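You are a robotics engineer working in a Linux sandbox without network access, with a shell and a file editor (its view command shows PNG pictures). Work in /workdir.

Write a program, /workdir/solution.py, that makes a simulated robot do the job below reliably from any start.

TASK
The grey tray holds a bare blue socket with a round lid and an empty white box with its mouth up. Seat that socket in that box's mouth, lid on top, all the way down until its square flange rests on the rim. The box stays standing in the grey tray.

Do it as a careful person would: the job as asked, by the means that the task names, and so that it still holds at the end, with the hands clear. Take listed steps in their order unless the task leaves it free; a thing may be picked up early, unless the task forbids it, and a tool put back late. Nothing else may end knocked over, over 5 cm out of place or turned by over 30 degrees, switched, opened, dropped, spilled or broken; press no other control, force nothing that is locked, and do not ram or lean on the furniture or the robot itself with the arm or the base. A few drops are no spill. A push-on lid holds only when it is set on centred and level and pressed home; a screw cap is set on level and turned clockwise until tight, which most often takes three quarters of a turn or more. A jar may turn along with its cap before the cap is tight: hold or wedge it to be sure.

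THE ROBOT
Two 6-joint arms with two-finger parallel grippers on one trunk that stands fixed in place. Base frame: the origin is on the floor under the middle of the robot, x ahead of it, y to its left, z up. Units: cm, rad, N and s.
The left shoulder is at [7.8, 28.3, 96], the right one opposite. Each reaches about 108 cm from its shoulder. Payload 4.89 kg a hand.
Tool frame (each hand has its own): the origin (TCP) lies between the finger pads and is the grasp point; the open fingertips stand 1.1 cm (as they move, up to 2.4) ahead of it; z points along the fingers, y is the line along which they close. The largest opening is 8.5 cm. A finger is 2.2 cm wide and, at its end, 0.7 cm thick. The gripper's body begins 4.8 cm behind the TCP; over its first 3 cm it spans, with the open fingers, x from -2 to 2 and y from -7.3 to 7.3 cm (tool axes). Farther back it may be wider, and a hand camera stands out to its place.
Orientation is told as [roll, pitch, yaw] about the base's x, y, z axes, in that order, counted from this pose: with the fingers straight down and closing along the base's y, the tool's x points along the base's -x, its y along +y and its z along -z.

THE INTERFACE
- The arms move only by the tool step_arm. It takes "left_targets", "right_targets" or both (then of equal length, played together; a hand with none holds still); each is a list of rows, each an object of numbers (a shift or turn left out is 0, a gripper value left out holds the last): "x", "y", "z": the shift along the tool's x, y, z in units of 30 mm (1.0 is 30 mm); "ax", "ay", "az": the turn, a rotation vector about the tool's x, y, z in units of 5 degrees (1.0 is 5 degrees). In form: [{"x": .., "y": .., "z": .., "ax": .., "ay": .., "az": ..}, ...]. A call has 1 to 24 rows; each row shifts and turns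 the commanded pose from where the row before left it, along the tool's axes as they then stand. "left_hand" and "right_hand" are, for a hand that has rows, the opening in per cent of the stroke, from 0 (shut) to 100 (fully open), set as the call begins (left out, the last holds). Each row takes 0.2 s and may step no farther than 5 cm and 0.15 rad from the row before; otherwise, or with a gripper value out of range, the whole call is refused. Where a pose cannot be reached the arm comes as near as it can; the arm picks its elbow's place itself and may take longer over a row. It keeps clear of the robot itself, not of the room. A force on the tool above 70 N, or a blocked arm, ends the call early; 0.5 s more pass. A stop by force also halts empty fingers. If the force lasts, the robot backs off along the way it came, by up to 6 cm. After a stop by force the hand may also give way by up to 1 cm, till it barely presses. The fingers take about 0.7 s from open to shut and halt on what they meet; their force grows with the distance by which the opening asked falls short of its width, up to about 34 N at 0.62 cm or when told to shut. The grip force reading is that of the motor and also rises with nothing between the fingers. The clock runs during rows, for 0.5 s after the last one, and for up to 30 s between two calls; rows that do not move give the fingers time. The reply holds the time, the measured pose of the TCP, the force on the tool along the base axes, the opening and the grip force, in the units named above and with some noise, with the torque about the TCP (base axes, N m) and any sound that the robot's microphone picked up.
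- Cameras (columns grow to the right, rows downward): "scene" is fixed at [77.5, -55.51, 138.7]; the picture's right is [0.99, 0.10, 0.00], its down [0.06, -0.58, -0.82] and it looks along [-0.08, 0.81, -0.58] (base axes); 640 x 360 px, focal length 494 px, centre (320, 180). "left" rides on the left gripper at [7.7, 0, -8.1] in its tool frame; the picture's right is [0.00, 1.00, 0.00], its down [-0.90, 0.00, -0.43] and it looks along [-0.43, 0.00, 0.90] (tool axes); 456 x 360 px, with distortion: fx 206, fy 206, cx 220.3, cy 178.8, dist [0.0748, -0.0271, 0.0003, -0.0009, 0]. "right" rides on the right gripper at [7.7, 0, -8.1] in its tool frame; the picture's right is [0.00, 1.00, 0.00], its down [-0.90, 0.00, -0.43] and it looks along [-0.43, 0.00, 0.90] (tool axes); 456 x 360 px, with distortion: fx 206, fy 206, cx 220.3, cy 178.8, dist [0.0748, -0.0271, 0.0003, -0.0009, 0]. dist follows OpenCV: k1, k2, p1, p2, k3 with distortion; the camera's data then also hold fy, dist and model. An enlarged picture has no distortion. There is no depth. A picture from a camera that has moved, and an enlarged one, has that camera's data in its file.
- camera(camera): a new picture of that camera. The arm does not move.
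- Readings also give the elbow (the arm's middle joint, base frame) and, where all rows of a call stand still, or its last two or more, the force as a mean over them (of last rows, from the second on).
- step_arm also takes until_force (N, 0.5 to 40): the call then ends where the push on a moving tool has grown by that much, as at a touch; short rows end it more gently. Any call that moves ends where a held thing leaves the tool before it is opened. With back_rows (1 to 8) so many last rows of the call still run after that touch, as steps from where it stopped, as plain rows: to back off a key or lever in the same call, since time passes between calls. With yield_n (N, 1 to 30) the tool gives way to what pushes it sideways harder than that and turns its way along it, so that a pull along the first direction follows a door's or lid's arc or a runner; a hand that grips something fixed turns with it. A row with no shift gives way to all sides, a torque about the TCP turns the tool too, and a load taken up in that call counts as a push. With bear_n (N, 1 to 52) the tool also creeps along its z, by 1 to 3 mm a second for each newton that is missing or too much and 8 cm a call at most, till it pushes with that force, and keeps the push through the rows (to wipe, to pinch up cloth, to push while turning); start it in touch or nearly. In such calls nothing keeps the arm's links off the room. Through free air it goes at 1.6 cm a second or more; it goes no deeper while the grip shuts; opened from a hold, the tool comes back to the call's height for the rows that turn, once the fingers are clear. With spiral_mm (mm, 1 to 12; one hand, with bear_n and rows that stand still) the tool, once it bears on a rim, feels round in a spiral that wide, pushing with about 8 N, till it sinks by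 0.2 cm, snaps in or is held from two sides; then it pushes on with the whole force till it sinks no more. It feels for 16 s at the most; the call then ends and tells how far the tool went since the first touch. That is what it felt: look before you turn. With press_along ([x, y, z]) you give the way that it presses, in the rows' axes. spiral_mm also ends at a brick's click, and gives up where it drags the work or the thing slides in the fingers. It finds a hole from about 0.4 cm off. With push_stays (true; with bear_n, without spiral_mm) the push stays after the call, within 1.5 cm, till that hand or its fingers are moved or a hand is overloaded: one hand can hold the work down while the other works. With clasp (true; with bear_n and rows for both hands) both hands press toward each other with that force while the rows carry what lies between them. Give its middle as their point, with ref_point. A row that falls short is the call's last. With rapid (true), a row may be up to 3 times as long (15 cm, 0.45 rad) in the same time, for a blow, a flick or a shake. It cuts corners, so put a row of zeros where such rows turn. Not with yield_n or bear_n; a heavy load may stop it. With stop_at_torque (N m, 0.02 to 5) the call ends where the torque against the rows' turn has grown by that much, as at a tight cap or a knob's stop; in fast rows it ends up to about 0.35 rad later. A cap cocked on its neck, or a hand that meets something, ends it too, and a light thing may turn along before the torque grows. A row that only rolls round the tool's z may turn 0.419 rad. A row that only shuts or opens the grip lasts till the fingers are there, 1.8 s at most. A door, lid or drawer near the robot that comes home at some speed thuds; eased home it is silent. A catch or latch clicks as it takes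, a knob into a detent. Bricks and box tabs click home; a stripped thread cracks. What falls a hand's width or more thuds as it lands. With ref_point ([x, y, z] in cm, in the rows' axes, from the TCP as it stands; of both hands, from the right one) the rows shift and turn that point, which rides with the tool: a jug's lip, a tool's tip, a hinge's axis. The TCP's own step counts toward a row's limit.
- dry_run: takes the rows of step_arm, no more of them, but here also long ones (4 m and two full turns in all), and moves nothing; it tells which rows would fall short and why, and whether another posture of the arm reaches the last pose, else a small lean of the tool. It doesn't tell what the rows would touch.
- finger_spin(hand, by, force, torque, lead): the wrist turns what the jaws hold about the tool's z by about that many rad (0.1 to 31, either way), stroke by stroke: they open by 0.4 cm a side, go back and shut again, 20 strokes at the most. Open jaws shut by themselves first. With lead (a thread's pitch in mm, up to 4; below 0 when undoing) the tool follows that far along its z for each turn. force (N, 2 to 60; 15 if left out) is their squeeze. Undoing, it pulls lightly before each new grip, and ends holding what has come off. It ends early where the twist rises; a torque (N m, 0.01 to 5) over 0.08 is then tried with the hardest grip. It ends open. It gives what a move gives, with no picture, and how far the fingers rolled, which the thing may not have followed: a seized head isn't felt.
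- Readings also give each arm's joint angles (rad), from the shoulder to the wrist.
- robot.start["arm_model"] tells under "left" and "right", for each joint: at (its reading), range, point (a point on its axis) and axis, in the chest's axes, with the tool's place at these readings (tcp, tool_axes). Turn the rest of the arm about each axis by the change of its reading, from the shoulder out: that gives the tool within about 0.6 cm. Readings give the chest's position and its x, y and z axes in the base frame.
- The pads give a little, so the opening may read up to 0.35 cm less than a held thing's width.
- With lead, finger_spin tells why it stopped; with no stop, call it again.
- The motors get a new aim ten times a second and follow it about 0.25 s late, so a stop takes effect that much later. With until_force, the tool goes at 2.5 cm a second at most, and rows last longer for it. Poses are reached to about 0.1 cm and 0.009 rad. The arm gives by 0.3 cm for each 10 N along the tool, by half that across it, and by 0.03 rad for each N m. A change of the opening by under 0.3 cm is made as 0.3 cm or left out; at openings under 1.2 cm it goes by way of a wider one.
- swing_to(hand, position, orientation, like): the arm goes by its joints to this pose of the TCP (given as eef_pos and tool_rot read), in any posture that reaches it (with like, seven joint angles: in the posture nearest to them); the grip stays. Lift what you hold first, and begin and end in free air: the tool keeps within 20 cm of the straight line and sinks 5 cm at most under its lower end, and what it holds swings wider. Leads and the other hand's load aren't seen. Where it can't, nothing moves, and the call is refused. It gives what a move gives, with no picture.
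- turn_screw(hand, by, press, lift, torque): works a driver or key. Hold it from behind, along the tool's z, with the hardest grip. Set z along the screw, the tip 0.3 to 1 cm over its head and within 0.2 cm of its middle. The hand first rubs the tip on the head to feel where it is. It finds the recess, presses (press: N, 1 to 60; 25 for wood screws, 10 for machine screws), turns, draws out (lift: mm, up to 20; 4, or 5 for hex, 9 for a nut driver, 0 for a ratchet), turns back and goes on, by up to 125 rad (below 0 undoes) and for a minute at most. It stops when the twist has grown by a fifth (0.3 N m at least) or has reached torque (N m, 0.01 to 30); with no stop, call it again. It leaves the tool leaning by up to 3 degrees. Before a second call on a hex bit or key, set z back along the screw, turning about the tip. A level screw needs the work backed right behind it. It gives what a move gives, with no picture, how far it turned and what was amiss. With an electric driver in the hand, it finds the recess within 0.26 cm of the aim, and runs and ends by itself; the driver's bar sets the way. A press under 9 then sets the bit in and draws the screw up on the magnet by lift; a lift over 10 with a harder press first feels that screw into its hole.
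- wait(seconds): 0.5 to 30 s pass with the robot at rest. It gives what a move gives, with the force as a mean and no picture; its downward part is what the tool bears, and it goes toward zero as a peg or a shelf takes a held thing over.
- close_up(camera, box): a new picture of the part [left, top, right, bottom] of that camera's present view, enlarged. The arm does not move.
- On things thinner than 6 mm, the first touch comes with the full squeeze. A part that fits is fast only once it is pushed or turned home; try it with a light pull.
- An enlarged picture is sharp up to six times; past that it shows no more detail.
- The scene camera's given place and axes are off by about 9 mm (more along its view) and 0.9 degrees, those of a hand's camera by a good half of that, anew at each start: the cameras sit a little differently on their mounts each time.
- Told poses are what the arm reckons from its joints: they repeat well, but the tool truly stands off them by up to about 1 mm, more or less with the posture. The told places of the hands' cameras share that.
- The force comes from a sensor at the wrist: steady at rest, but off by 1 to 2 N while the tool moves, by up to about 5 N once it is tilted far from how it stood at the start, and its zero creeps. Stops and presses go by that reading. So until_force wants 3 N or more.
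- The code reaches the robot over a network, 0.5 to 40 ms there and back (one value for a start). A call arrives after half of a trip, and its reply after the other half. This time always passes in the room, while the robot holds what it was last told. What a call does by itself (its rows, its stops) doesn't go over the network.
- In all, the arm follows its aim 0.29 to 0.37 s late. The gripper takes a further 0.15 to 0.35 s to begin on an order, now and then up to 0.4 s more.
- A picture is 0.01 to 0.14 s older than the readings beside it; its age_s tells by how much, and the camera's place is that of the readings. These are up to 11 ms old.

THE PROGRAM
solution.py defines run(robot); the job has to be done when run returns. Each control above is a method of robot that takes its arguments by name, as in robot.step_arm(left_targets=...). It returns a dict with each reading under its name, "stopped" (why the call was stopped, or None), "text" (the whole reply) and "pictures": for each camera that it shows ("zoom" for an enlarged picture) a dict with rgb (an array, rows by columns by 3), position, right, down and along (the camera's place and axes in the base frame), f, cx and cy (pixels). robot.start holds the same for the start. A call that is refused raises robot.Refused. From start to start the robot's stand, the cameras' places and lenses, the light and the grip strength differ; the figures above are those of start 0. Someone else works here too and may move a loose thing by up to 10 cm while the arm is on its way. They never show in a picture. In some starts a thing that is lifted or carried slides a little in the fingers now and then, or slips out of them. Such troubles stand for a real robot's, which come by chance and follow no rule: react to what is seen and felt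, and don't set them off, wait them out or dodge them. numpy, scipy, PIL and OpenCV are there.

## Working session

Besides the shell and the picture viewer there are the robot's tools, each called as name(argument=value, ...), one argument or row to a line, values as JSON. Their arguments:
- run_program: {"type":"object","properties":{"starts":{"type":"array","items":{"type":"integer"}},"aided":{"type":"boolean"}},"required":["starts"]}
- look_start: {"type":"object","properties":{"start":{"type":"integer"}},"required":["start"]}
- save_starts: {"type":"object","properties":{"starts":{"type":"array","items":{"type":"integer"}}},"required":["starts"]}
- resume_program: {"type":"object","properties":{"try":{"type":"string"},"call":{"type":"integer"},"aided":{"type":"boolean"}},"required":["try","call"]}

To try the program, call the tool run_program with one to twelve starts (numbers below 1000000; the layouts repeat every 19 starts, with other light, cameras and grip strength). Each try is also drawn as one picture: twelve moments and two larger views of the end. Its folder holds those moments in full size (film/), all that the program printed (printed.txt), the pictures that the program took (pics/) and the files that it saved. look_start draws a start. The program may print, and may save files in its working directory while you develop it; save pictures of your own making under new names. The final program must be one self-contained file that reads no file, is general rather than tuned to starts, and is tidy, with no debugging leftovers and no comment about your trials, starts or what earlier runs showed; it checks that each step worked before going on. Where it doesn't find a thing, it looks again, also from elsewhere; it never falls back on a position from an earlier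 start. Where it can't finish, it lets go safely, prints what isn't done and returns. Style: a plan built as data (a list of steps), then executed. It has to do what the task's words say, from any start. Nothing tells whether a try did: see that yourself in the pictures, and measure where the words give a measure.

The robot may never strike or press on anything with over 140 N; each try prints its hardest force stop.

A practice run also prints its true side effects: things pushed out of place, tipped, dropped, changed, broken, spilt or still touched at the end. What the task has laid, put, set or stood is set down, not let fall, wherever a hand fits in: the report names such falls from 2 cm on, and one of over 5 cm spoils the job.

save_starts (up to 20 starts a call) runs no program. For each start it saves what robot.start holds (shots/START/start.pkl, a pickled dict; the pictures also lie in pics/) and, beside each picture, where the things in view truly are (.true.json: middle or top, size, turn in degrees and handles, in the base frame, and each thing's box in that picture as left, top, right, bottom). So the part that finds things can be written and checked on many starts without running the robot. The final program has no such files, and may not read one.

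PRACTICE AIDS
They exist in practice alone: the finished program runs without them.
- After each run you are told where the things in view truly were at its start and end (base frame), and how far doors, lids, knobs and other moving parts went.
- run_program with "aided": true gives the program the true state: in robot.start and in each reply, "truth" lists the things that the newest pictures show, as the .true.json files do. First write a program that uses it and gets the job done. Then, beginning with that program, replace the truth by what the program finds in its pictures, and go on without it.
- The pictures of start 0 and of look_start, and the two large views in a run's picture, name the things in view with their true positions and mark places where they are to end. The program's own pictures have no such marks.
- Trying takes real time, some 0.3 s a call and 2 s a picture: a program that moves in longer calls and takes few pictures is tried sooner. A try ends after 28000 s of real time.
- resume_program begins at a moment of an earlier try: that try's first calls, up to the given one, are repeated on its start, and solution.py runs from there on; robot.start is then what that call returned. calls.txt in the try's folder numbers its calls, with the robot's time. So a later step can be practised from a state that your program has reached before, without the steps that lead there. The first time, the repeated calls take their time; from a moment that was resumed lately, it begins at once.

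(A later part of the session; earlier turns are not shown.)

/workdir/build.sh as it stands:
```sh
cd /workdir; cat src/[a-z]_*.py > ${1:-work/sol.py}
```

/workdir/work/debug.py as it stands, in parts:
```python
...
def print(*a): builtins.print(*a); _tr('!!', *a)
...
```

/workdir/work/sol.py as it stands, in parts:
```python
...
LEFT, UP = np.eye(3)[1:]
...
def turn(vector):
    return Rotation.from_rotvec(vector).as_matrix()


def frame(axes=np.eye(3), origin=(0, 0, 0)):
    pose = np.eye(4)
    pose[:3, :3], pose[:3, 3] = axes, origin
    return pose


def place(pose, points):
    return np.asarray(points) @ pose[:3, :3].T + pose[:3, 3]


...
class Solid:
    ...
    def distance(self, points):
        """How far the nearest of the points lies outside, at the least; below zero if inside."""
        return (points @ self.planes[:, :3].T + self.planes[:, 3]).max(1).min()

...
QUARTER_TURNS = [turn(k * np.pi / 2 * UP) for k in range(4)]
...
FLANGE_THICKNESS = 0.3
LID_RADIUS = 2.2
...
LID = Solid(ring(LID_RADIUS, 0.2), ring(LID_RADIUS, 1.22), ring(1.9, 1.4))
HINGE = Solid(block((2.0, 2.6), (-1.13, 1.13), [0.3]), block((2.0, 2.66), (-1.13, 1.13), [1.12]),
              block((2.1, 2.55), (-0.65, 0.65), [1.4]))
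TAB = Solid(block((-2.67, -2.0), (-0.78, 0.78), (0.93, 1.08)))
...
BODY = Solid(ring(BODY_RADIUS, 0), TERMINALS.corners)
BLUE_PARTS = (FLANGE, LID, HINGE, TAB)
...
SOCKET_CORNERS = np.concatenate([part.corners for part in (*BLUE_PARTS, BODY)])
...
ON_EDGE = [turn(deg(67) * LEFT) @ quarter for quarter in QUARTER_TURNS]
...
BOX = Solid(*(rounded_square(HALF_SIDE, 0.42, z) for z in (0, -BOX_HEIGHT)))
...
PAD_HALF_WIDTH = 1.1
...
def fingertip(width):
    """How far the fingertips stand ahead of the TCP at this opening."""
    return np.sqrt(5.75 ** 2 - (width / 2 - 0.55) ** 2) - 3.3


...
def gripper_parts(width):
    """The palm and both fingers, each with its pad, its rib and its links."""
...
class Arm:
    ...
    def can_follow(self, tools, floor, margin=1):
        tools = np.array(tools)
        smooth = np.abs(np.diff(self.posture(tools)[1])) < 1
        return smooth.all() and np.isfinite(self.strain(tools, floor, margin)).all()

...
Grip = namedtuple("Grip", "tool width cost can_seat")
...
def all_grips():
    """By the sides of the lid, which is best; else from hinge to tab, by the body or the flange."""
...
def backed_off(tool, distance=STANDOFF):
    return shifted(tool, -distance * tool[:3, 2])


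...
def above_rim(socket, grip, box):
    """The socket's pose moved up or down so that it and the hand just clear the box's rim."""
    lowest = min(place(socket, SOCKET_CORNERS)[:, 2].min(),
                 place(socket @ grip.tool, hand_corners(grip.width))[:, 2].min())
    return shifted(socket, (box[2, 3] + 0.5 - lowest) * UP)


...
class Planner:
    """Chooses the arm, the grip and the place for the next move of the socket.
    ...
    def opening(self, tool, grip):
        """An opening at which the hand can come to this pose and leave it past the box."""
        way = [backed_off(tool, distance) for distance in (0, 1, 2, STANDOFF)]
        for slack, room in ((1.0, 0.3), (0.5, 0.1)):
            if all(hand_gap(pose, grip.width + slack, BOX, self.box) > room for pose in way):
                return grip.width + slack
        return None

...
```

View /workdir/work/final_closeups.png

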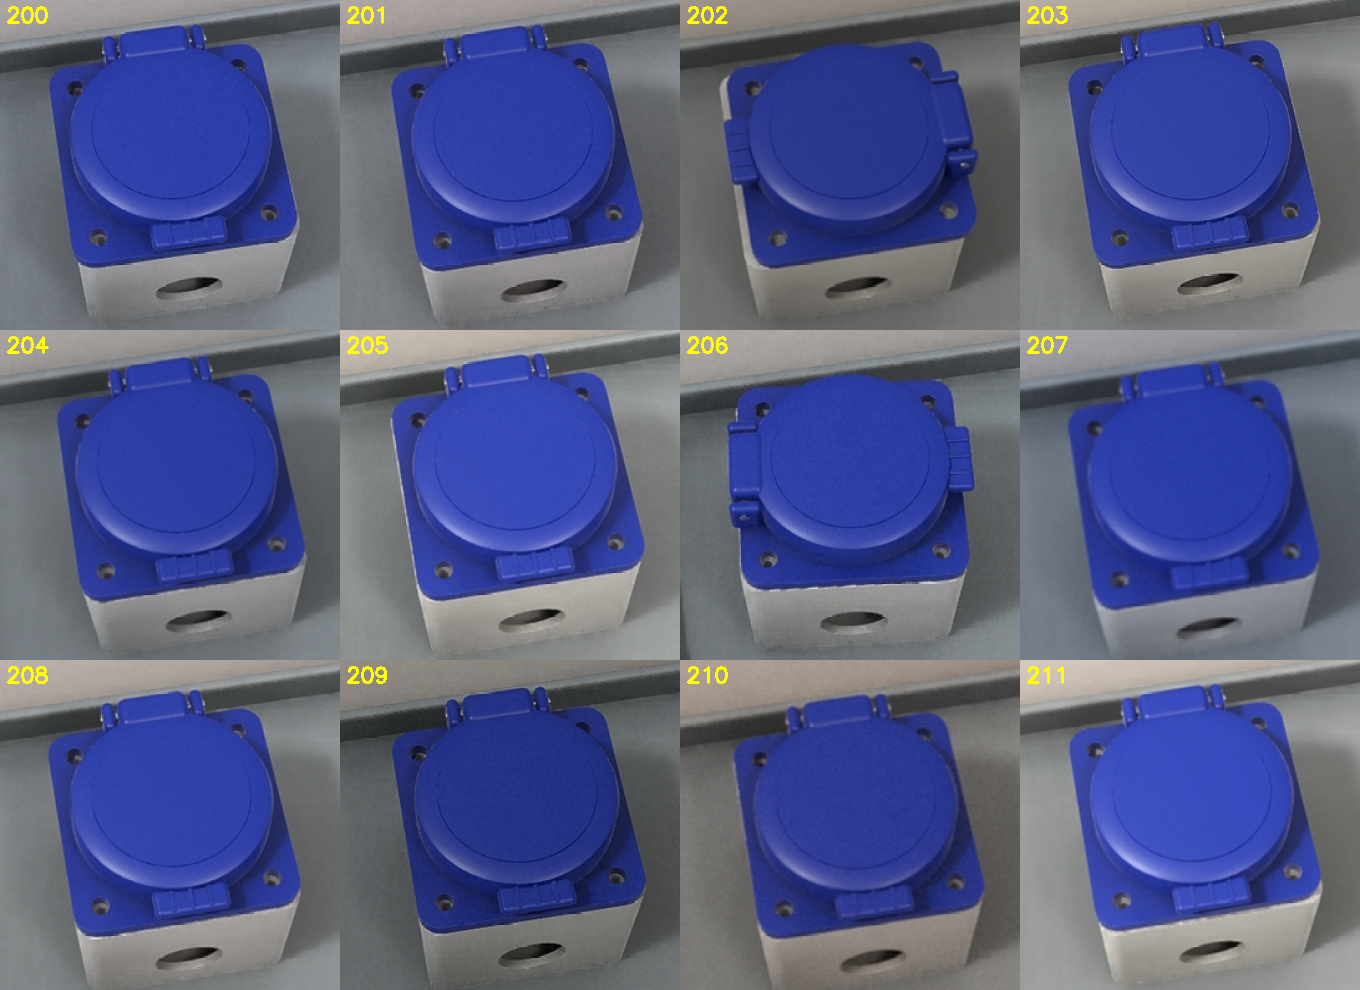

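run_program(
  starts=[1301,1402,1503,1604,1705,1806,1907,2008,2109,2210,2311,2412],
)

```text
start 1301: the program ran to its end; ended at 43 s after 34 calls; force stops 0; side effects: none; picture: runs/021_start1301/film.png
truly, at the start (base frame, cm): lidded socket middle [98.1, -6.6, 80.1], turned -90.0 degrees; socket box mouth top [98.0, 5.4, 80.1], turned -90.0 degrees; cable gland middle [91.1, 7.2, 79.2], turned 125.0 degrees
truly, at the end (base frame, cm): lidded socket middle [98.1, 5.4, 81.9], turned -90.0 degrees; socket box mouth top [98.0, 5.4, 80.1], turned -90.0 degrees
truly, parts that move: socket lid turns from 0 (shut) to 115 (open) degrees: -0 at the start, -0 to -0 on the way, -0 at the end; gasket carton front flap turns from -90 (shut) to 8 (open) degrees: 8 at the start, 8 to 8 on the way, 8 at the end; gasket carton right flap turns from -90 (shut) to 0 (open) degrees: 0 at the start, 0 to 0 on the way, 0 at the end; socket lid turns from 0 (shut) to 115 (open) degrees: -0 at the start, -0 to -0 on the way, -0 at the end; socket lid turns from 0 (shut) to 115 (open) degrees: -0 at the start, -0 to -0 on the way, -0 at the end; socket lid turns from 0 (shut) to 115 (open) degrees: -0 at the start, -0 to -0 on the way, -0 at the end; socket lid turns from 0 (shut) to 115 (open) degrees: -0 at the start, -0 to -0 on the way, -0 at the end; socket lid turns from 0 (shut) to 115 (open) degrees: -0 at the start, -0 to -0 on the way, -0 at the end
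The socket is seated in the box.

start 1402: the program ran to its end; ended at 45 s after 34 calls; force stops 0; side effects: none; picture: runs/021_start1402/film.png
truly, at the start (base frame, cm): lidded socket middle [98.1, -6.6, 80.1], turned -90.0 degrees; socket box mouth top [98.0, 5.4, 80.1], turned -90.0 degrees; cable gland middle [91.1, 7.2, 79.2], turned 125.0 degrees
truly, at the end (base frame, cm): lidded socket middle [98.1, 5.4, 81.9], turned -90.0 degrees; socket box mouth top [98.0, 5.4, 80.1], turned -90.0 degrees
truly, parts that move: socket lid turns from 0 (shut) to 115 (open) degrees: -0 at the start, -0 to -0 on the way, -0 at the end; gasket carton front flap turns from -90 (shut) to 8 (open) degrees: 8 at the start, 8 to 8 on the way, 8 at the end; gasket carton right flap turns from -90 (shut) to 0 (open) degrees: 0 at the start, 0 to 0 on the way, 0 at the end; socket lid turns from 0 (shut) to 115 (open) degrees: -0 at the start, -0 to -0 on the way, -0 at the end; socket lid turns from 0 (shut) to 115 (open) degrees: -0 at the start, -0 to -0 on the way, -0 at the end; socket lid turns from 0 (shut) to 115 (open) degrees: -0 at the start, -0 to -0 on the way, -0 at the end; socket lid turns from 0 (shut) to 115 (open) degrees: -0 at the start, -0 to -0 on the way, -0 at the end; socket lid turns from 0 (shut) to 115 (open) degrees: -0 at the start, -0 to -0 on the way, -0 at the end
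The socket is seated in the box.

start 1503: the program ran to its end; ended at 59 s after 46 calls; force stops 0; side effects: none; picture: runs/021_start1503/film.png
truly, at the start (base frame, cm): lidded socket middle [98.1, -6.6, 80.1], turned -90.0 degrees; socket box mouth top [98.0, 5.4, 80.1], turned -90.0 degrees
truly, at the end (base frame, cm): lidded socket middle [98.1, 5.4, 81.9], turned -90.0 degrees; socket box mouth top [98.0, 5.4, 80.1], turned -90.0 degrees
truly, parts that move: socket lid turns from 0 (shut) to 115 (open) degrees: -0 at the start, -0 to -0 on the way, -0 at the end; gasket carton front flap turns from -90 (shut) to 8 (open) degrees: 8 at the start, 8 to 8 on the way, 8 at the end; gasket carton right flap turns from -90 (shut) to 0 (open) degrees: 0 at the start, 0 to 0 on the way, 0 at the end; socket lid turns from 0 (shut) to 115 (open) degrees: -0 at the start, -0 to -0 on the way, -0 at the end; socket lid turns from 0 (shut) to 115 (open) degrees: -0 at the start, -0 to -0 on the way, -0 at the end; socket lid turns from 0 (shut) to 115 (open) degrees: -0 at the start, -0 to -0 on the way, -0 at the end; socket lid turns from 0 (shut) to 115 (open) degrees: -0 at the start, -0 to -0 on the way, -0 at the end; gasket carton back flap turns from -90 (shut) to 0 (open) degrees: -1.6 at the start, -1.6 to -1.6 on the way, -1.6 at the end
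approach the socket: the socket is no longer where it was
The socket is seated in the box.

start 1604: the program ran to its end; ended at 313 s after 318 calls; force stops 0; side effects: none; picture: runs/021_start1604/film.png
truly, at the start (base frame, cm): lidded socket middle [98.1, -6.6, 80.1], turned -90.0 degrees; socket box mouth top [98.0, 5.4, 80.1], turned -90.0 degrees
truly, at the end (base frame, cm): lidded socket middle [100.8, 0.3, 80.4], turned -91.0 degrees; socket box mouth top [98.0, 5.4, 80.1], turned -89.0 degrees; cable gland middle [91.1, 7.2, 79.2], turned 125.0 degrees; socket box middle [98.0, 5.4, 80.4], turned -89.0 degrees; grey parts tray middle [95.0, -0.6, 78.7], turned -90.0 degrees; socket lid middle [100.6, 1.8, 81.0], turned to -0.0 degrees (shut 0.0, open 115.0); cross-head screwdriver middle [107.0, 23.4, 79.2], turned -96.0 degrees
truly, parts that move: socket lid turns from 0 (shut) to 115 (open) degrees: -0 at the start, -0 to -0 on the way, -0 at the end; gasket carton right flap turns from -90 (shut) to 0 (open) degrees: 0 at the start, 0 to 0 on the way, 0 at the end; gasket carton front flap turns from -90 (shut) to 8 (open) degrees: 8 at the start, 8 to 8 on the way, 8 at the end; socket lid turns from 0 (shut) to 115 (open) degrees: -0 at the start, -0 to -0 on the way, -0 at the end; socket lid turns from 0 (shut) to 115 (open) degrees: -0 at the start, -0 to -0 on the way, -0 at the end; socket lid turns from 0 (shut) to 115 (open) degrees: -0 at the start, -0 to -0 on the way, -0 at the end; socket lid turns from 0 (shut) to 115 (open) degrees: -0 at the start, -0 to -0 on the way, -0 at the end; socket lid turns from 0 (shut) to 115 (open) degrees: -0 at the start, -0 to -0 on the way, -0 at the end
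lift the socket: the right hand's move ended early (stopped in row 5 (right hand): the held thing left the tool; the commanded pose is now the measured one)
choose a grip: neither hand can take the socket as it lies
choose a grip: neither hand can take the socket as it lies
choose a grip: neither hand can take the socket as it lies
choose a grip: neither hand can take the socket as it lies
choose a grip: neither hand can take the socket as it lies
choose a grip: neither hand can take the socket as it lies
choose a grip: neither hand can take the socket as it lies
choose a grip: neither hand can take the socket as it lies
choose a grip: neither hand can take the socket as it lies
choose a grip: neither hand can take the socket as it lies
choose a grip: neither hand can take the socket as it lies
choose a grip: neither hand can take the socket as it lies
choose a grip: neither hand can take the socket as it lies
choose a grip: neither hand can take the socket as it lies
choose a grip: neither hand can take the socket as it lies
choose a grip: neither hand can take the socket as it lies
choose a grip: neither hand can take the socket as it lies
choose a grip: neither hand can take the socket as it lies
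choose a grip: neither hand can take the socket as it lies
choose a grip: neither hand can take the socket as it lies
choose a grip: neither hand can take the socket as it lies
choose a grip: neither hand can take the socket as it lies
choose a grip: neither hand can take the socket as it lies
choose a grip: neither hand can take the socket as it lies
choose a grip: neither hand can take the socket as it lies
choose a grip: neither hand can take the socket as it lies
choose a grip: neither hand can take the socket as it lies
choose a grip: neither hand can take the socket as it lies
choose a grip: neither hand can take the socket as it lies
choose a grip: neither hand can take the socket as it lies
Not done: choose a grip, approach the socket, reach round the socket, grip the socket, lift the socket, check the box, carry the socket, lower the socket, let go, check the seat, withdraw the hand.

start 1705: the program ran to its end; ended at 59 s after 46 calls; force stops 0; side effects: none; picture: runs/021_start1705/film.png
truly, at the start (base frame, cm): lidded socket middle [98.1, -6.6, 80.1], turned -90.0 degrees; socket box mouth top [98.0, 5.4, 80.1], turned -90.0 degrees
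truly, at the end (base frame, cm): lidded socket middle [98.0, 5.4, 81.9], turned -90.0 degrees; socket box mouth top [98.0, 5.4, 80.1], turned -90.0 degrees
truly, parts that move: socket lid turns from 0 (shut) to 115 (open) degrees: -0 at the start, -0 to -0 on the way, -0 at the end; gasket carton front flap turns from -90 (shut) to 8 (open) degrees: 8 at the start, 8 to 8 on the way, 8 at the end; gasket carton right flap turns from -90 (shut) to 0 (open) degrees: 0 at the start, 0 to 0 on the way, 0 at the end; socket lid turns from 0 (shut) to 115 (open) degrees: -0 at the start, -0 to -0 on the way, -0 at the end; socket lid turns from 0 (shut) to 115 (open) degrees: -0 at the start, -0 to -0 on the way, -0 at the end; socket lid turns from 0 (shut) to 115 (open) degrees: -0 at the start, -0 to -0 on the way, -0 at the end; socket lid turns from 0 (shut) to 115 (open) degrees: -0 at the start, -0 to -0 on the way, -0 at the end; gasket carton back flap turns from -90 (shut) to 0 (open) degrees: -1.6 at the start, -1.6 to -1.6 on the way, -1.6 at the end
approach the socket: the socket is no longer where it was
The socket is seated in the box.

start 1806: the program ran to its end; ended at 58 s after 46 calls; force stops 0; side effects: none; picture: runs/021_start1806/film.png
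truly, at the start (base frame, cm): lidded socket middle [98.1, -11.6, 80.1], turned -90.0 degrees; socket box mouth top [98.0, 0.4, 80.1], turned -90.0 degrees; cable gland middle [91.1, 2.2, 79.2], turned 125.0 degrees
truly, at the end (base frame, cm): lidded socket middle [98.1, 0.5, 81.9], turned -90.0 degrees; socket box mouth top [98.0, 0.4, 80.1], turned -90.0 degrees
truly, parts that move: socket lid turns from 0 (shut) to 115 (open) degrees: -0 at the start, -0 to -0 on the way, -0 at the end; gasket carton front flap turns from -90 (shut) to 8 (open) degrees: 8 at the start, 8 to 8 on the way, 8 at the end; gasket carton right flap turns from -90 (shut) to 0 (open) degrees: 0 at the start, 0 to 0 on the way, 0 at the end; socket lid turns from 0 (shut) to 115 (open) degrees: -0 at the start, -0 to -0 on the way, -0 at the end; socket lid turns from 0 (shut) to 115 (open) degrees: -0 at the start, -0 to -0 on the way, -0 at the end; socket lid turns from 0 (shut) to 115 (open) degrees: -0 at the start, -0 to -0 on the way, -0 at the end; socket lid turns from 0 (shut) to 115 (open) degrees: -0 at the start, -0 to -0 on the way, -0 at the end; gasket carton back flap turns from -90 (shut) to 0 (open) degrees: -1.6 at the start, -1.6 to -1.6 on the way, -1.6 at the end
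approach the socket: the socket is no longer where it was
The socket is seated in the box.

start 1907: the program ran to its end; ended at 45 s after 35 calls; force stops 0; side effects: none; picture: runs/021_start1907/film.png
truly, at the start (base frame, cm): lidded socket middle [98.1, -6.6, 80.1], turned -90.0 degrees; socket box mouth top [98.0, 5.4, 80.1], turned -90.0 degrees
truly, at the end (base frame, cm): lidded socket middle [98.1, 5.4, 81.9], turned -90.0 degrees; socket box mouth top [98.0, 5.4, 80.1], turned -90.0 degrees
truly, parts that move: socket lid turns from 0 (shut) to 115 (open) degrees: -0 at the start, -0 to -0 on the way, -0 at the end; gasket carton front flap turns from -90 (shut) to 8 (open) degrees: 8 at the start, 8 to 8 on the way, 8 at the end; gasket carton right flap turns from -90 (shut) to 0 (open) degrees: 0 at the start, 0 to 0 on the way, 0 at the end; socket lid turns from 0 (shut) to 115 (open) degrees: -0 at the start, -0 to -0 on the way, -0 at the end; socket lid turns from 0 (shut) to 115 (open) degrees: -0 at the start, -0 to -0 on the way, -0 at the end; socket lid turns from 0 (shut) to 115 (open) degrees: -0 at the start, -0 to -0 on the way, -0 at the end; socket lid turns from 0 (shut) to 115 (open) degrees: -0 at the start, -0 to -0 on the way, -0 at the end; socket lid turns from 0 (shut) to 115 (open) degrees: -0 at the start, -0 to -0 on the way, -0 at the end
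The socket is seated in the box.

start 2008: the program ran to its end; ended at 44 s after 34 calls; force stops 0; side effects: none; picture: runs/021_start2008/film.png
truly, at the start (base frame, cm): lidded socket middle [98.1, -6.6, 80.1], turned -90.0 degrees; socket box mouth top [98.0, 5.4, 80.1], turned -90.0 degrees; socket lid middle [97.9, -6.6, 81.8], turned to -0.0 degrees (shut 0.0, open 115.0); cable gland middle [91.1, 7.2, 79.2], turned 125.0 degrees
truly, at the end (base frame, cm): lidded socket middle [98.1, 5.4, 81.9], turned -90.0 degrees; socket box mouth top [98.0, 5.4, 80.1], turned -90.0 degrees
truly, parts that move: socket lid turns from 0 (shut) to 115 (open) degrees: -0 at the start, -0 to -0 on the way, -0 at the end; socket lid turns from 0 (shut) to 115 (open) degrees: -0 at the start, -0 to -0 on the way, -0 at the end; gasket carton front flap turns from -90 (shut) to 8 (open) degrees: 8 at the start, 8 to 8 on the way, 8 at the end; gasket carton right flap turns from -90 (shut) to 0 (open) degrees: 0 at the start, 0 to 0 on the way, 0 at the end; socket lid turns from 0 (shut) to 115 (open) degrees: -0 at the start, -0 to -0 on the way, -0 at the end; socket lid turns from 0 (shut) to 115 (open) degrees: -0 at the start, -0 to -0 on the way, -0 at the end; socket lid turns from 0 (shut) to 115 (open) degrees: -0 at the start, -0 to -0 on the way, -0 at the end; socket lid turns from 0 (shut) to 115 (open) degrees: -0 at the start, -0 to -0 on the way, -0 at the end
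The socket is seated in the box.

start 2109: the program ran to its end; ended at 58 s after 46 calls; force stops 0; side effects: none; picture: runs/021_start2109/film.png
truly, at the start (base frame, cm): lidded socket middle [93.1, -1.6, 80.1], turned -90.0 degrees; socket box mouth top [93.0, 10.4, 80.1], turned -90.0 degrees; cable gland middle [86.1, 12.2, 79.2], turned 125.0 degrees; socket box middle [93.0, 10.4, 80.4], turned -90.0 degrees; cross-head screwdriver middle [102.0, 28.4, 79.2], turned -96.0 degrees
truly, at the end (base frame, cm): lidded socket middle [93.1, 10.3, 81.9], turned -90.0 degrees; socket box mouth top [93.0, 10.4, 80.1], turned -90.0 degrees
truly, parts that move: socket lid turns from 0 (shut) to 115 (open) degrees: -0 at the start, -0 to -0 on the way, -0 at the end; gasket carton right flap turns from -90 (shut) to 0 (open) degrees: 0 at the start, 0 to 0 on the way, 0 at the end; gasket carton front flap turns from -90 (shut) to 8 (open) degrees: 8 at the start, 8 to 8 on the way, 8 at the end; socket lid turns from 0 (shut) to 115 (open) degrees: -0 at the start, -0 to -0 on the way, -0 at the end; socket lid turns from 0 (shut) to 115 (open) degrees: -0 at the start, -0 to -0 on the way, -0 at the end; socket lid turns from 0 (shut) to 115 (open) degrees: -0 at the start, -0 to -0 on the way, -0 at the end; socket lid turns from 0 (shut) to 115 (open) degrees: -0 at the start, -0 to -0 on the way, -0 at the end; socket lid turns from 0 (shut) to 115 (open) degrees: -0 at the start, -0 to -0 on the way, -0 at the end
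approach the socket: the socket is no longer where it was
The socket is seated in the box.

start 2210: the program ran to its end; ended at 46 s after 37 calls; force stops 0; side effects: none; picture: runs/021_start2210/film.png
truly, at the start (base frame, cm): lidded socket middle [98.1, -11.6, 80.1], turned -90.0 degrees; socket box mouth top [98.0, 0.4, 80.1], turned -90.0 degrees
truly, at the end (base frame, cm): lidded socket middle [98.1, 0.4, 81.9], turned -90.0 degrees; socket box mouth top [98.0, 0.4, 80.1], turned -90.0 degrees
truly, parts that move: socket lid turns from 0 (shut) to 115 (open) degrees: -0 at the start, -0 to -0 on the way, -0 at the end; gasket carton front flap turns from -90 (shut) to 8 (open) degrees: 8 at the start, 8 to 8 on the way, 8 at the end; gasket carton right flap turns from -90 (shut) to 0 (open) degrees: 0 at the start, 0 to 0 on the way, 0 at the end; socket lid turns from 0 (shut) to 115 (open) degrees: -0 at the start, -0 to -0 on the way, -0 at the end; socket lid turns from 0 (shut) to 115 (open) degrees: -0 at the start, -0 to -0 on the way, -0 at the end; socket lid turns from 0 (shut) to 115 (open) degrees: -0 at the start, -0 to -0 on the way, -0 at the end; socket lid turns from 0 (shut) to 115 (open) degrees: -0 at the start, -0 to -0 on the way, -0 at the end; socket lid turns from 0 (shut) to 115 (open) degrees: -0 at the start, -0 to -0 on the way, -0 at the end
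The socket is seated in the box.

start 2311: the program ran to its end; ended at 44 s after 34 calls; force stops 0; side effects: none; picture: runs/021_start2311/film.png
truly, at the start (base frame, cm): lidded socket middle [98.1, -6.6, 80.1], turned -90.0 degrees; socket box mouth top [98.0, 5.4, 80.1], turned -90.0 degrees; cable gland middle [91.1, 7.2, 79.2], turned 125.0 degrees
truly, at the end (base frame, cm): lidded socket middle [98.1, 5.3, 81.9], turned -90.0 degrees; socket box mouth top [98.0, 5.4, 80.1], turned -90.0 degrees
truly, parts that move: socket lid turns from 0 (shut) to 115 (open) degrees: -0 at the start, -0 to -0 on the way, -0 at the end; gasket carton front flap turns from -90 (shut) to 8 (open) degrees: 8 at the start, 8 to 8 on the way, 8 at the end; gasket carton right flap turns from -90 (shut) to 0 (open) degrees: 0 at the start, 0 to 0 on the way, 0 at the end; socket lid turns from 0 (shut) to 115 (open) degrees: -0 at the start, -0 to -0 on the way, -0 at the end; socket lid turns from 0 (shut) to 115 (open) degrees: -0 at the start, -0 to -0 on the way, -0 at the end; socket lid turns from 0 (shut) to 115 (open) degrees: -0 at the start, -0 to -0 on the way, -0 at the end; socket lid turns from 0 (shut) to 115 (open) degrees: -0 at the start, -0 to -0 on the way, -0 at the end; socket lid turns from 0 (shut) to 115 (open) degrees: -0 at the start, -0 to -0 on the way, -0 at the end
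The socket is seated in the box.

start 2412: the program ran to its end; ended at 70 s after 47 calls; force stops 0; side effects: none; picture: runs/021_start2412/film.png
truly, at the start (base frame, cm): lidded socket middle [98.1, -6.6, 80.1], turned -90.0 degrees; socket box mouth top [98.0, 5.4, 80.1], turned -90.0 degrees; cable gland middle [91.1, 7.2, 79.2], turned 125.0 degrees
truly, at the end (base frame, cm): lidded socket middle [98.1, 5.4, 81.9], turned -90.0 degrees; socket box mouth top [98.0, 5.4, 80.1], turned -90.0 degrees
truly, parts that move: socket lid turns from 0 (shut) to 115 (open) degrees: -0 at the start, -0 to -0 on the way, -0 at the end; gasket carton front flap turns from -90 (shut) to 8 (open) degrees: 8 at the start, 8 to 8 on the way, 8 at the end; gasket carton right flap turns from -90 (shut) to 0 (open) degrees: 0 at the start, 0 to 0 on the way, 0 at the end; socket lid turns from 0 (shut) to 115 (open) degrees: -0 at the start, -0 to -0 on the way, -0 at the end; socket lid turns from 0 (shut) to 115 (open) degrees: -0 at the start, -0 to -0 on the way, -0 at the end; socket lid turns from 0 (shut) to 115 (open) degrees: -0 at the start, -0 to -0 on the way, -0 at the end; socket lid turns from 0 (shut) to 115 (open) degrees: -0 at the start, -0 to -0 on the way, -0 at the end; socket lid turns from 0 (shut) to 115 (open) degrees: -0 at the start, -0 to -0 on the way, -0 at the end
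approach the socket: the socket is no longer where it was
The socket is seated in the box.
```

```bash
cd /workdir && sed -n 15,45p runs/021_start1604/calls.txt; ls runs/021_start1604/pics | sed -n 1,50p | tr '\n' ' '; echo; cat work/t_cover.py; cat work/debug.py; cat work/inject.py; cat work/ed.py
```

```text
15 17.3 s step_arm
16 19.8 s step_arm
17 22.3 s step_arm
18 22.3 s close_up
19 23.7 s step_arm
20 25.2 s wait
21 26.9 s step_arm
22 29.1 s step_arm
23 30.6 s swing_to
24 31.6 s wait
25 31.7 s camera
26 31.7 s close_up
27 36.0 s swing_to
28 37.0 s wait
29 37.0 s camera
30 37.1 s close_up
31 41.7 s swing_to
32 42.7 s wait
33 42.7 s camera
34 42.8 s close_up
35 47.4 s swing_to
36 48.4 s wait
37 48.5 s camera
38 48.5 s close_up
39 50.2 s close_up
40 51.7 s swing_to
41 52.7 s wait
42 52.8 s camera
43 55.4 s swing_to
44 56.4 s wait
45 56.4 s camera
000_left.json 000_left.png 000_right.json 000_right.png 000_scene.json 000_scene.png 001_scene.json 001_scene.png 007_zoom.json 007_zoom.png 008_right.json 008_right.png 009_zoom.json 009_zoom.png 010_zoom.json 010_zoom.png 016_zoom.json 016_zoom.png 021_zoom.json 021_zoom.png 030_right.json 030_right.png 031_zoom.json 031_zoom.png 035_right.json 035_right.png 036_zoom.json 036_zoom.png 040_right.json 040_right.png 041_zoom.json 041_zoom.png 045_right.json 045_right.png 046_zoom.json 046_zoom.png 047_zoom.json 047_zoom.png 051_right.json 051_right.png 054_right.json 054_right.png 055_zoom.json 055_zoom.png 056_zoom.json 056_zoom.png 060_right.json 060_right.png 064_right.json 064_right.png 
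import sys,pickle,time; sys.path.insert(0,'work')
from sol import *
np.set_printoptions(precision=1,suppress=True,linewidth=200)
class R: pass
r=R(); r.start=pickle.load(open('shots/0/start.pkl','rb'))
arms=[Arm(r,s) for s in ('right','left')]
def ground(B,S):
    P=level_grid((B[0]-6,B[1]-6,78.3),30,1).reshape(-1,3); d=P[:,:2]-B[:2]-[-3,-6]
    inside=(abs(d[:,0])<3.5)&(abs(d[:,1])<7)
    out=(np.maximum(abs(d[:,0])-8.5,abs(d[:,1])-12)>4.3)&(d[:,0]>-14)&(d[:,0]<12)&(d[:,1]<22)
    ok=(inside|out)&(level_distance(P,B)>7)&(level_distance(P,S)>7)
    for q in ((-6.9,1.8),(-6.5,-4.8),(-5.5,-7),(-7.7,-10.3)): ok&=level_distance(P,np.r_[B[:2]+q,0])>4.8
    d=d[ok]; room=np.where(inside[ok],4.5,np.minimum(np.maximum(abs(d[:,0])-8.5,abs(d[:,1])-12),d[:,0]+18))
    return P[ok][room>9]
def short(t):
    o=[]
    for S in (t.source,t.target):
        z=(S@t.grip.tool)[:3,2]; o.append('%.0f/%.0f'%(np.degrees(np.arctan2(z[1],z[0])),np.degrees(np.arccos(-z[2]))))
    return '%s w%.1f %s->%s tilt%.0f'%(t.arm.side[0],t.grip.width,*o,np.degrees(np.arccos(np.clip(t.target[2,2],-1,1))))
def solve(S,box):
    arm=arms[0]; out=[]
    for n in range(5):
        P=Planner(arms,arm,box,S,[]); t=P.to_seat() or P.to_rest(ground(box[:3,3],S[:3,3]))
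        if t is None: return out+['FAIL']
        out.append(short(t))
        if t.is_seat: return out
        S,arm=t.target,t.arm
        if 0.1<S[2,2]<0.3:
            ax=turn(-deg(15)*np.cross(UP,S[:3,2])/norm(np.cross(UP,S[:3,2])))@S[:3,:3]; S=frame(ax,np.r_[S[:2,3],78.3-(SOCKET_CORNERS@ax[2]).min()])
    return out+['LOOP']
if __name__=='__main__':
    kind=sys.argv[1]; rng=np.random.default_rng(int(sys.argv[3]) if len(sys.argv)>3 else 0); res=[]
    leans={'up':UPRIGHT,'tight':UPRIGHT,'edge':ON_EDGE,'lid':ON_LID}[kind]
    while len(res)<int(sys.argv[2]):
        B=[(93,10.4),(98,.4),(98,5.4)][len(res)%3]; box=frame(origin=(*B,82.5))
        yaw=rng.uniform(-180,180) if kind in('edge','lid') else rng.normal(0,30)
        ax=turn(deg(yaw)*UP)@leans[rng.integers(len(leans))]
        p=np.r_[B+(rng.uniform((-9,-15),(3,2)) if '-far' not in sys.argv else rng.uniform((4,-15),(10,6))),78.3-(SOCKET_CORNERS@ax[2]).min()]; S=frame(ax,p)
        gap=min(max(BOX.distance(place(inv(box)@S,s.skin)),s.distance(place(inv(S)@box,BOX.skin))) for s in (*BLUE_PARTS,BODY))
        if gap<0 or kind=='tight' and gap>0.6: continue
        t=time.time(); o=solve(S,box); res.append(o)
        if len(o)>2 or o[-1] in('FAIL','LOOP') or '-v' in sys.argv: print(B,p[:2]-B,'axis %.0f hinge up %.1f yaw %.0f gap %.1f'%(np.degrees(np.arctan2(ax[1,2],ax[0,2])),ax[2,0],yaw,gap),o,'%.1fs'%(time.time()-t),flush=True)
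    print(kind,'fail',sum(o[-1] in('FAIL','LOOP') for o in res),'of',len(res),np.bincount([len(o) for o in res]))


# ======== development wrapper
import pickle, builtins, time, traceback
np.set_printoptions(precision=2, suppress=True, linewidth=200)
_T = open('trace.txt', 'w')
def _tr(*a): builtins.print(*a, file=_T, flush=True)
def print(*a): builtins.print(*a); _tr('!!', *a)
def _p(T):
    if T is None: return None
    return '%s yaw %.1f tilt %.1f' % (T[:3, 3], np.degrees(np.arctan2(T[1, 0], T[0, 0])), np.degrees(np.arccos(np.clip(T[2, 2], -1, 1))))
class _Proxy:
    def __init__(s, robot): s._r = robot; s.start = robot.start; s.Refused = robot.Refused; s.log = []
    def __getattr__(s, name):
        def call(**kw):
            try: r = getattr(s._r, name)(**kw)
            except s.Refused as e:
                _tr('   refused', name, e); s.log.append((name, kw, str(e))); raise
            s.log.append((name, kw, r))
            if 'time_s' in r:
                h = kw.get('hand') or ('left' if 'left_targets' in kw else 'right')
                _tr('   %d' % len(s.log), name, h, len(kw.get(h + '_targets', [])), {k: v for k, v in kw.items() if k in (h + '_hand', 'until_force')}, 't', r['time_s'], r[h + '_eef_pos'], 'w', r[h + '_grip_width'], 'F', r[h + '_wrist_force'], r['stopped'] or '')
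            else:
                t = [t for t in r.get('truth') or [] if t['name'] == 'lidded socket' and t['centre'][0] < 115 and t['centre'][1] < 25]
                _tr('   %d' % len(s.log), name, kw, [(x['centre'], x['yaw'] + 90, x['tilt']) for x in t] or '')
            return r
        return call
def _wrap(step):
    def action(job):
        t = time.process_time()
        try: step.action(job)
        finally:
            _tr('== %s (%.1fs)' % (step.goal, time.process_time() - t), 'S', _p(job.socket), 'B', _p(job.box))
            if step.goal == 'choose a grip' and job.transfer:
                tr = job.transfer; _tr('   transfer', tr.arm.side, tr.grip.width, tr.opening, 'cost %.1f' % tr.grip.cost, 'to', _p(tr.target), [np.array(tr.arm.posture(S @ tr.grip.tool)) for S in (tr.source, tr.target)], 'z', (tr.source @ tr.grip.tool)[:3, 2], (tr.target @ tr.grip.tool)[:3, 2])
    return step._replace(action=action)
PLAN = [_wrap(s) for s in PLAN]
_fit = Patch.fit
_best = best_fit
def best_fit(fits, least):
    qs = [0]
    def spy():
        for pose, q in fits:
            _tr('      fit %.2f' % q, _p(pose)); qs.append(q); yield pose, q
    r = _best(spy(), least); _tr('      best %.2f' % max(qs))
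    return r
_fo = fit_outline
def fit_outline(view, image, outline, *a):
    pose, share = _fo(view, image, outline, *a)
    if outline is not socket_outline: _tr('      outline %.2f' % share, _p(pose))
    return pose, share
_run = run
def run(robot):
    p = _Proxy(robot)
    try: _run(p)
    except Exception: _tr(traceback.format_exc()); raise
    finally: pickle.dump((robot.start, p.log), open('log.pkl', 'wb'))
_fitp = Patch.fit
_views = []
def _spyfit(self, guess):
    pose, q = _fitp(self, guess)
    if not _views or _views[-1][0] is not self: _views.append([self, pose, q])
    elif q > _views[-1][2]: _views[-1][1:] = pose, q
    return pose, q
Patch.fit = _spyfit
_run2 = run
def run(robot):
    try: _run2(robot)
    finally:
        pickle.dump([(p.view.__dict__ | dict(rgb=np.uint8(p.view.rgb), grey=None, blue=None, is_blue=None, cool=None, screens=[(s.corners, T) for s, T in p.view.screens]), pose, q) for p, pose, q in _views[:80]], open('fits.pkl', 'wb'))
_mh = Job.measure_hold
def _mh2(job):
    old = job.grip.tool; _mh(job)
    d = difference(inv(old), inv(job.grip.tool)); _tr('      slide %.2f cm %.1f deg' % (norm(d[:3]), np.degrees(norm(d[3:]))))
Job.measure_hold = _mh2


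# ======== development only: one deliberate drop, to practise the recovery
_lift = Job.lift
def _drop(job):
    _lift(job)
    if getattr(job, 'dropped', 0): return
    job.dropped = 1
    rng = np.random.default_rng(int(job.robot.start['left_eef_pos'][0] * 100))
    f = rng.choice([rng.uniform(0, 0.6), rng.uniform(0.6, 1.0)], p=[0.65, 0.35])
    S = nudged(job.socket, f * difference(job.socket, job.transfer.target))
    for _ in range(50):
        a = rng.uniform(-np.pi, np.pi); tilt = deg(rng.uniform(15, 50))
        T = nudged(S, np.r_[rng.uniform(-1.5, 1), 0, 0, tilt * np.cos(a), tilt * np.sin(a), 0])
        if job.arm.can_follow([job.arm.pose] + carrying_way(job.socket, T, job.grip, job.box), job.floor): break
    job.arm.move(*carrying_way(job.socket, T, job.grip, job.box))
    job.arm.set_opening(7); job.arm.set_opening(0)
    raise Setback('(dropped on purpose)')
PLAN = [s._replace(action=_drop) if s.goal == 'lift the socket' else s for s in PLAN]
def sub(path, old, new, count=1):
    s = open(path).read()
    assert s.count(old) >= 1, (path, old)
    open(path, 'w').write(s.replace(old, new, count))
```

View /workdir/runs/021_start1604/film.png

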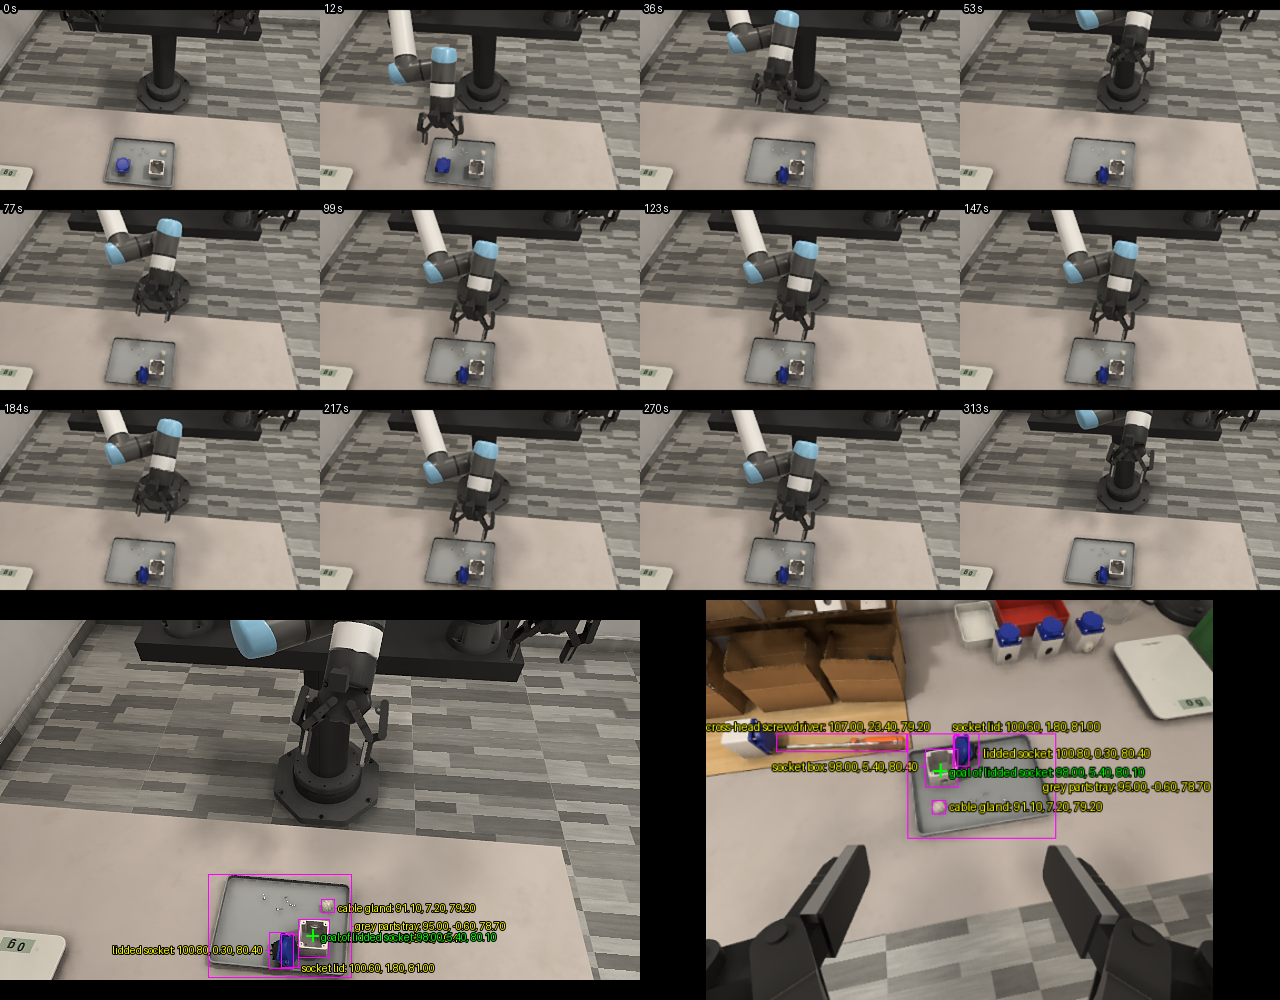

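```bash
cd /workdir && cp solution.py work/solution_v021.py && cp -r src work/src_v021 && sh build.sh && nproc && (timeout 500 python work/t_cover.py edge 120 1 > work/c_edge.txt & timeout 500 python work/t_cover.py edge 60 2 -far > work/c_far.txt & timeout 500 python work/t_cover.py lid 45 3 > work/c_lid.txt & wait); grep -h -E "FAIL|LOOP|fail" work/c_edge.txt | cut -c1-150; echo; tail -1 work/c_far.txt; grep -h -E "FAIL|LOOP|fail" work/c_lid.txt | cut -c1-150
```

```text
2
(98, 0.4) [ 0.1 -4.9] axis 99 hinge up -0.9 yaw 99 gap 0.3 ['FAIL'] 3.4s
(98, 5.4) [-0.7 -6.5] axis 150 hinge up 0.0 yaw 150 gap 1.1 ['FAIL'] 3.9s
(98, 5.4) [-4.4 -5.5] axis 121 hinge up 0.9 yaw 121 gap 1.0 ['FAIL'] 3.1s
(98, 5.4) [-5.6 -1. ] axis -84 hinge up -0.0 yaw -84 gap 0.3 ['FAIL'] 2.0s
(93, 10.4) [-5.2 -3.2] axis -62 hinge up -0.9 yaw -62 gap 0.3 ['FAIL'] 1.2s
(98, 0.4) [-5.1  1.1] axis 82 hinge up -0.9 yaw 82 gap 0.1 ['FAIL'] 1.2s
edge fail 6 of 120 [ 0 77 43]

edge fail 20 of 60 [ 0 37 23]
lid fail 0 of 45 [ 0  0 45]
```

```bash
cd /workdir && cat > work/t_more.py <<'EOF'
import sys; sys.path.insert(0,'work')
import sol; from sol import *
def grips_at_corners(cost):
    tip = fingertip(FLANGE_THICKNESS)
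    for quarter, lean, closing in product(QUARTER_TURNS, range(-75, 76, 10), (UP, -UP)):
        diagonal = quarter @ np.array([1, 1, 0]) / np.sqrt(2)
        along = turn(deg(lean) * UP) @ -diagonal
        side = np.cross(closing, along)
        sideways = np.clip(2 * side @ diagonal, -1, 1) * PAD_HALF_WIDTH
        origin = (LID_RADIUS + 0.2) * diagonal + sideways * side - tip * along + FLANGE_THICKNESS / 2 * UP
        yield Grip(frame(np.c_[side, closing, along], origin), FLANGE_THICKNESS, cost, False)
def grips_end_to_end(cost):
    width = 3.8
    for a, closing in product(range(0, 360, 10), (UP, -UP)):
        along = turn(deg(a) * UP) @ LEFT
        yield Grip(frame(np.c_[np.cross(closing, along), closing, along], (0.3 - fingertip(width)) * along - 0.5 * UP), width, cost, False)
base = list(sol.all_grips())
corner = list(grips_at_corners(12)); ends = list(grips_end_to_end(6))
obst = np.r_[HINGE.skin, TAB.skin, LID.skin, BODY.skin]
gaps = np.array([min(p.distance(place(inv(g.tool), obst)) for p in gripper_parts(g.width)) for g in corner])
corner = [g for g, d in zip(corner, gaps) if d > 0.1]
if __name__ == '__main__':
    print(len(base), len(corner), len(ends), gaps[:32:2].round(2))
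    import t_cover as tc
    sets = {'base': base, 'corner': base + corner, 'ends': base + ends, 'both': base + corner + ends}
    far = '-far' in sys.argv
    rng = np.random.default_rng(int(sys.argv[2])); n = 0; fails = {k: 0 for k in sets}
    while n < int(sys.argv[1]):
        B = [(93,10.4),(98,.4),(98,5.4),(98,5.4)][n % 4]; box = frame(origin=(*B, 82.5))
        ax = turn(rng.uniform(-np.pi, np.pi) * UP) @ ON_EDGE[rng.integers(4)]
        p = np.r_[B + (rng.uniform((4,-15),(10,6)) if far else rng.uniform((-7,-10),(4,3))), 78.3-(SOCKET_CORNERS@ax[2]).min()]; S = frame(ax, p)
        gap = min(max(BOX.distance(place(inv(box)@S,s.skin)), s.distance(place(inv(S)@box,BOX.skin))) for s in (*BLUE_PARTS,BODY))
        if gap < 0: continue
        n += 1; row = {}
        for k, gs in sets.items():
            sol.all_grips = lambda gs=gs: gs
            P = Planner(tc.arms, tc.arms[0], box, S, [])
            ok = False
            for j, i in zip(*np.nonzero(np.isfinite(P.taking_costs))):
                g = gs[i]; take = S @ g.tool
                if tc.arms[j].can_follow([backed_off(take), take, above_rim(S, g, box) @ g.tool], 78.3) and P.opening(take, g): ok = True; break
            row[k] = ok; fails[k] += not ok
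            if k == 'base' and ok: break
        if not row['base']: print(B, (p[:2]-B).round(1), 'axis %.0f gap %.1f' % (np.degrees(np.arctan2(ax[1,2], ax[0,2])), gap), row, flush=True)
    print(fails, 'of', n)
EOF
(timeout 550 python work/t_more.py 240 1 > work/m_near.txt 2>&1 & timeout 550 python work/t_more.py 80 2 -far > work/m_far.txt 2>&1 & wait); cat work/m_near.txt | sed "s/'//g"; tail -12 work/m_far.txt | sed "s/'//g"
```

```text
1404 108 72 [ 0.02  0.17  0.15  0.14  0.16  0.12  0.11 -0.06 -0.16  0.02  0.12  0.15
  0.14  0.16  0.17  0.18]
(98, 0.4) [ 1.6 -6.2] axis 2 gap 1.0 {base: False, corner: True, ends: True, both: True}
(98, 5.4) [ 2.7 -5.9] axis -31 gap 0.9 {base: False, corner: True, ends: True, both: True}
(98, 0.4) [-0. -5.] axis -22 gap 0.0 {base: False, corner: True, ends: True, both: True}
(93, 10.4) [-0.  -5.4] axis 116 gap 0.5 {base: False, corner: True, ends: True, both: True}
(98, 5.4) [ 2.3 -5.5] axis -50 gap 0.3 {base: False, corner: True, ends: False, both: True}
(98, 0.4) [-4.7 -3.7] axis -66 gap 0.1 {base: False, corner: True, ends: True, both: True}
(93, 10.4) [-1.3 -5.1] axis -32 gap 0.1 {base: False, corner: True, ends: True, both: True}
(98, 5.4) [-0.9 -5.9] axis -11 gap 0.8 {base: False, corner: True, ends: True, both: True}
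(93, 10.4) [-2.9 -4.8] axis 117 gap 0.0 {base: False, corner: True, ends: True, both: True}
(98, 0.4) [ 2.2 -6.8] axis -10 gap 1.7 {base: False, corner: True, ends: True, both: True}
(98, 5.4) [ 0.5 -6.1] axis -45 gap 0.9 {base: False, corner: True, ends: True, both: True}
(98, 5.4) [ 2.6 -4.7] axis 118 gap 0.2 {base: False, corner: True, ends: False, both: True}
{base: 12, corner: 0, ends: 2, both: 0} of 240
(98, 5.4) [ 7.7 -9.1] axis 108 gap 6.1 {base: False, corner: True, ends: False, both: True}
(98, 0.4) [9.9 5.2] axis 35 gap 5.2 {base: False, corner: True, ends: False, both: True}
(98, 5.4) [  7.9 -10.4] axis -53 gap 6.8 {base: False, corner: True, ends: False, both: True}
(98, 5.4) [ 5.7 -6.2] axis 116 gap 2.9 {base: False, corner: True, ends: False, both: True}
(98, 5.4) [  8.4 -13.8] axis -84 gap 10.0 {base: False, corner: True, ends: False, both: True}
(93, 10.4) [5.1 0.5] axis -76 gap 0.0 {base: False, corner: True, ends: True, both: True}
(98, 5.4) [  7.9 -10.4] axis 92 gap 7.5 {base: False, corner: True, ends: False, both: True}
(98, 0.4) [ 5.5 -5.8] axis 8 gap 2.2 {base: False, corner: False, ends: False, both: False}
(98, 5.4) [5.8 4.9] axis -100 gap 1.7 {base: False, corner: True, ends: True, both: True}
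(98, 0.4) [  8.3 -12.8] axis -68 gap 9.1 {base: False, corner: True, ends: False, both: True}
(98, 5.4) [ 8.1 -7. ] axis 113 gap 5.0 {base: False, corner: True, ends: False, both: True}
{base: 30, corner: 11, ends: 24, both: 11} of 80
```

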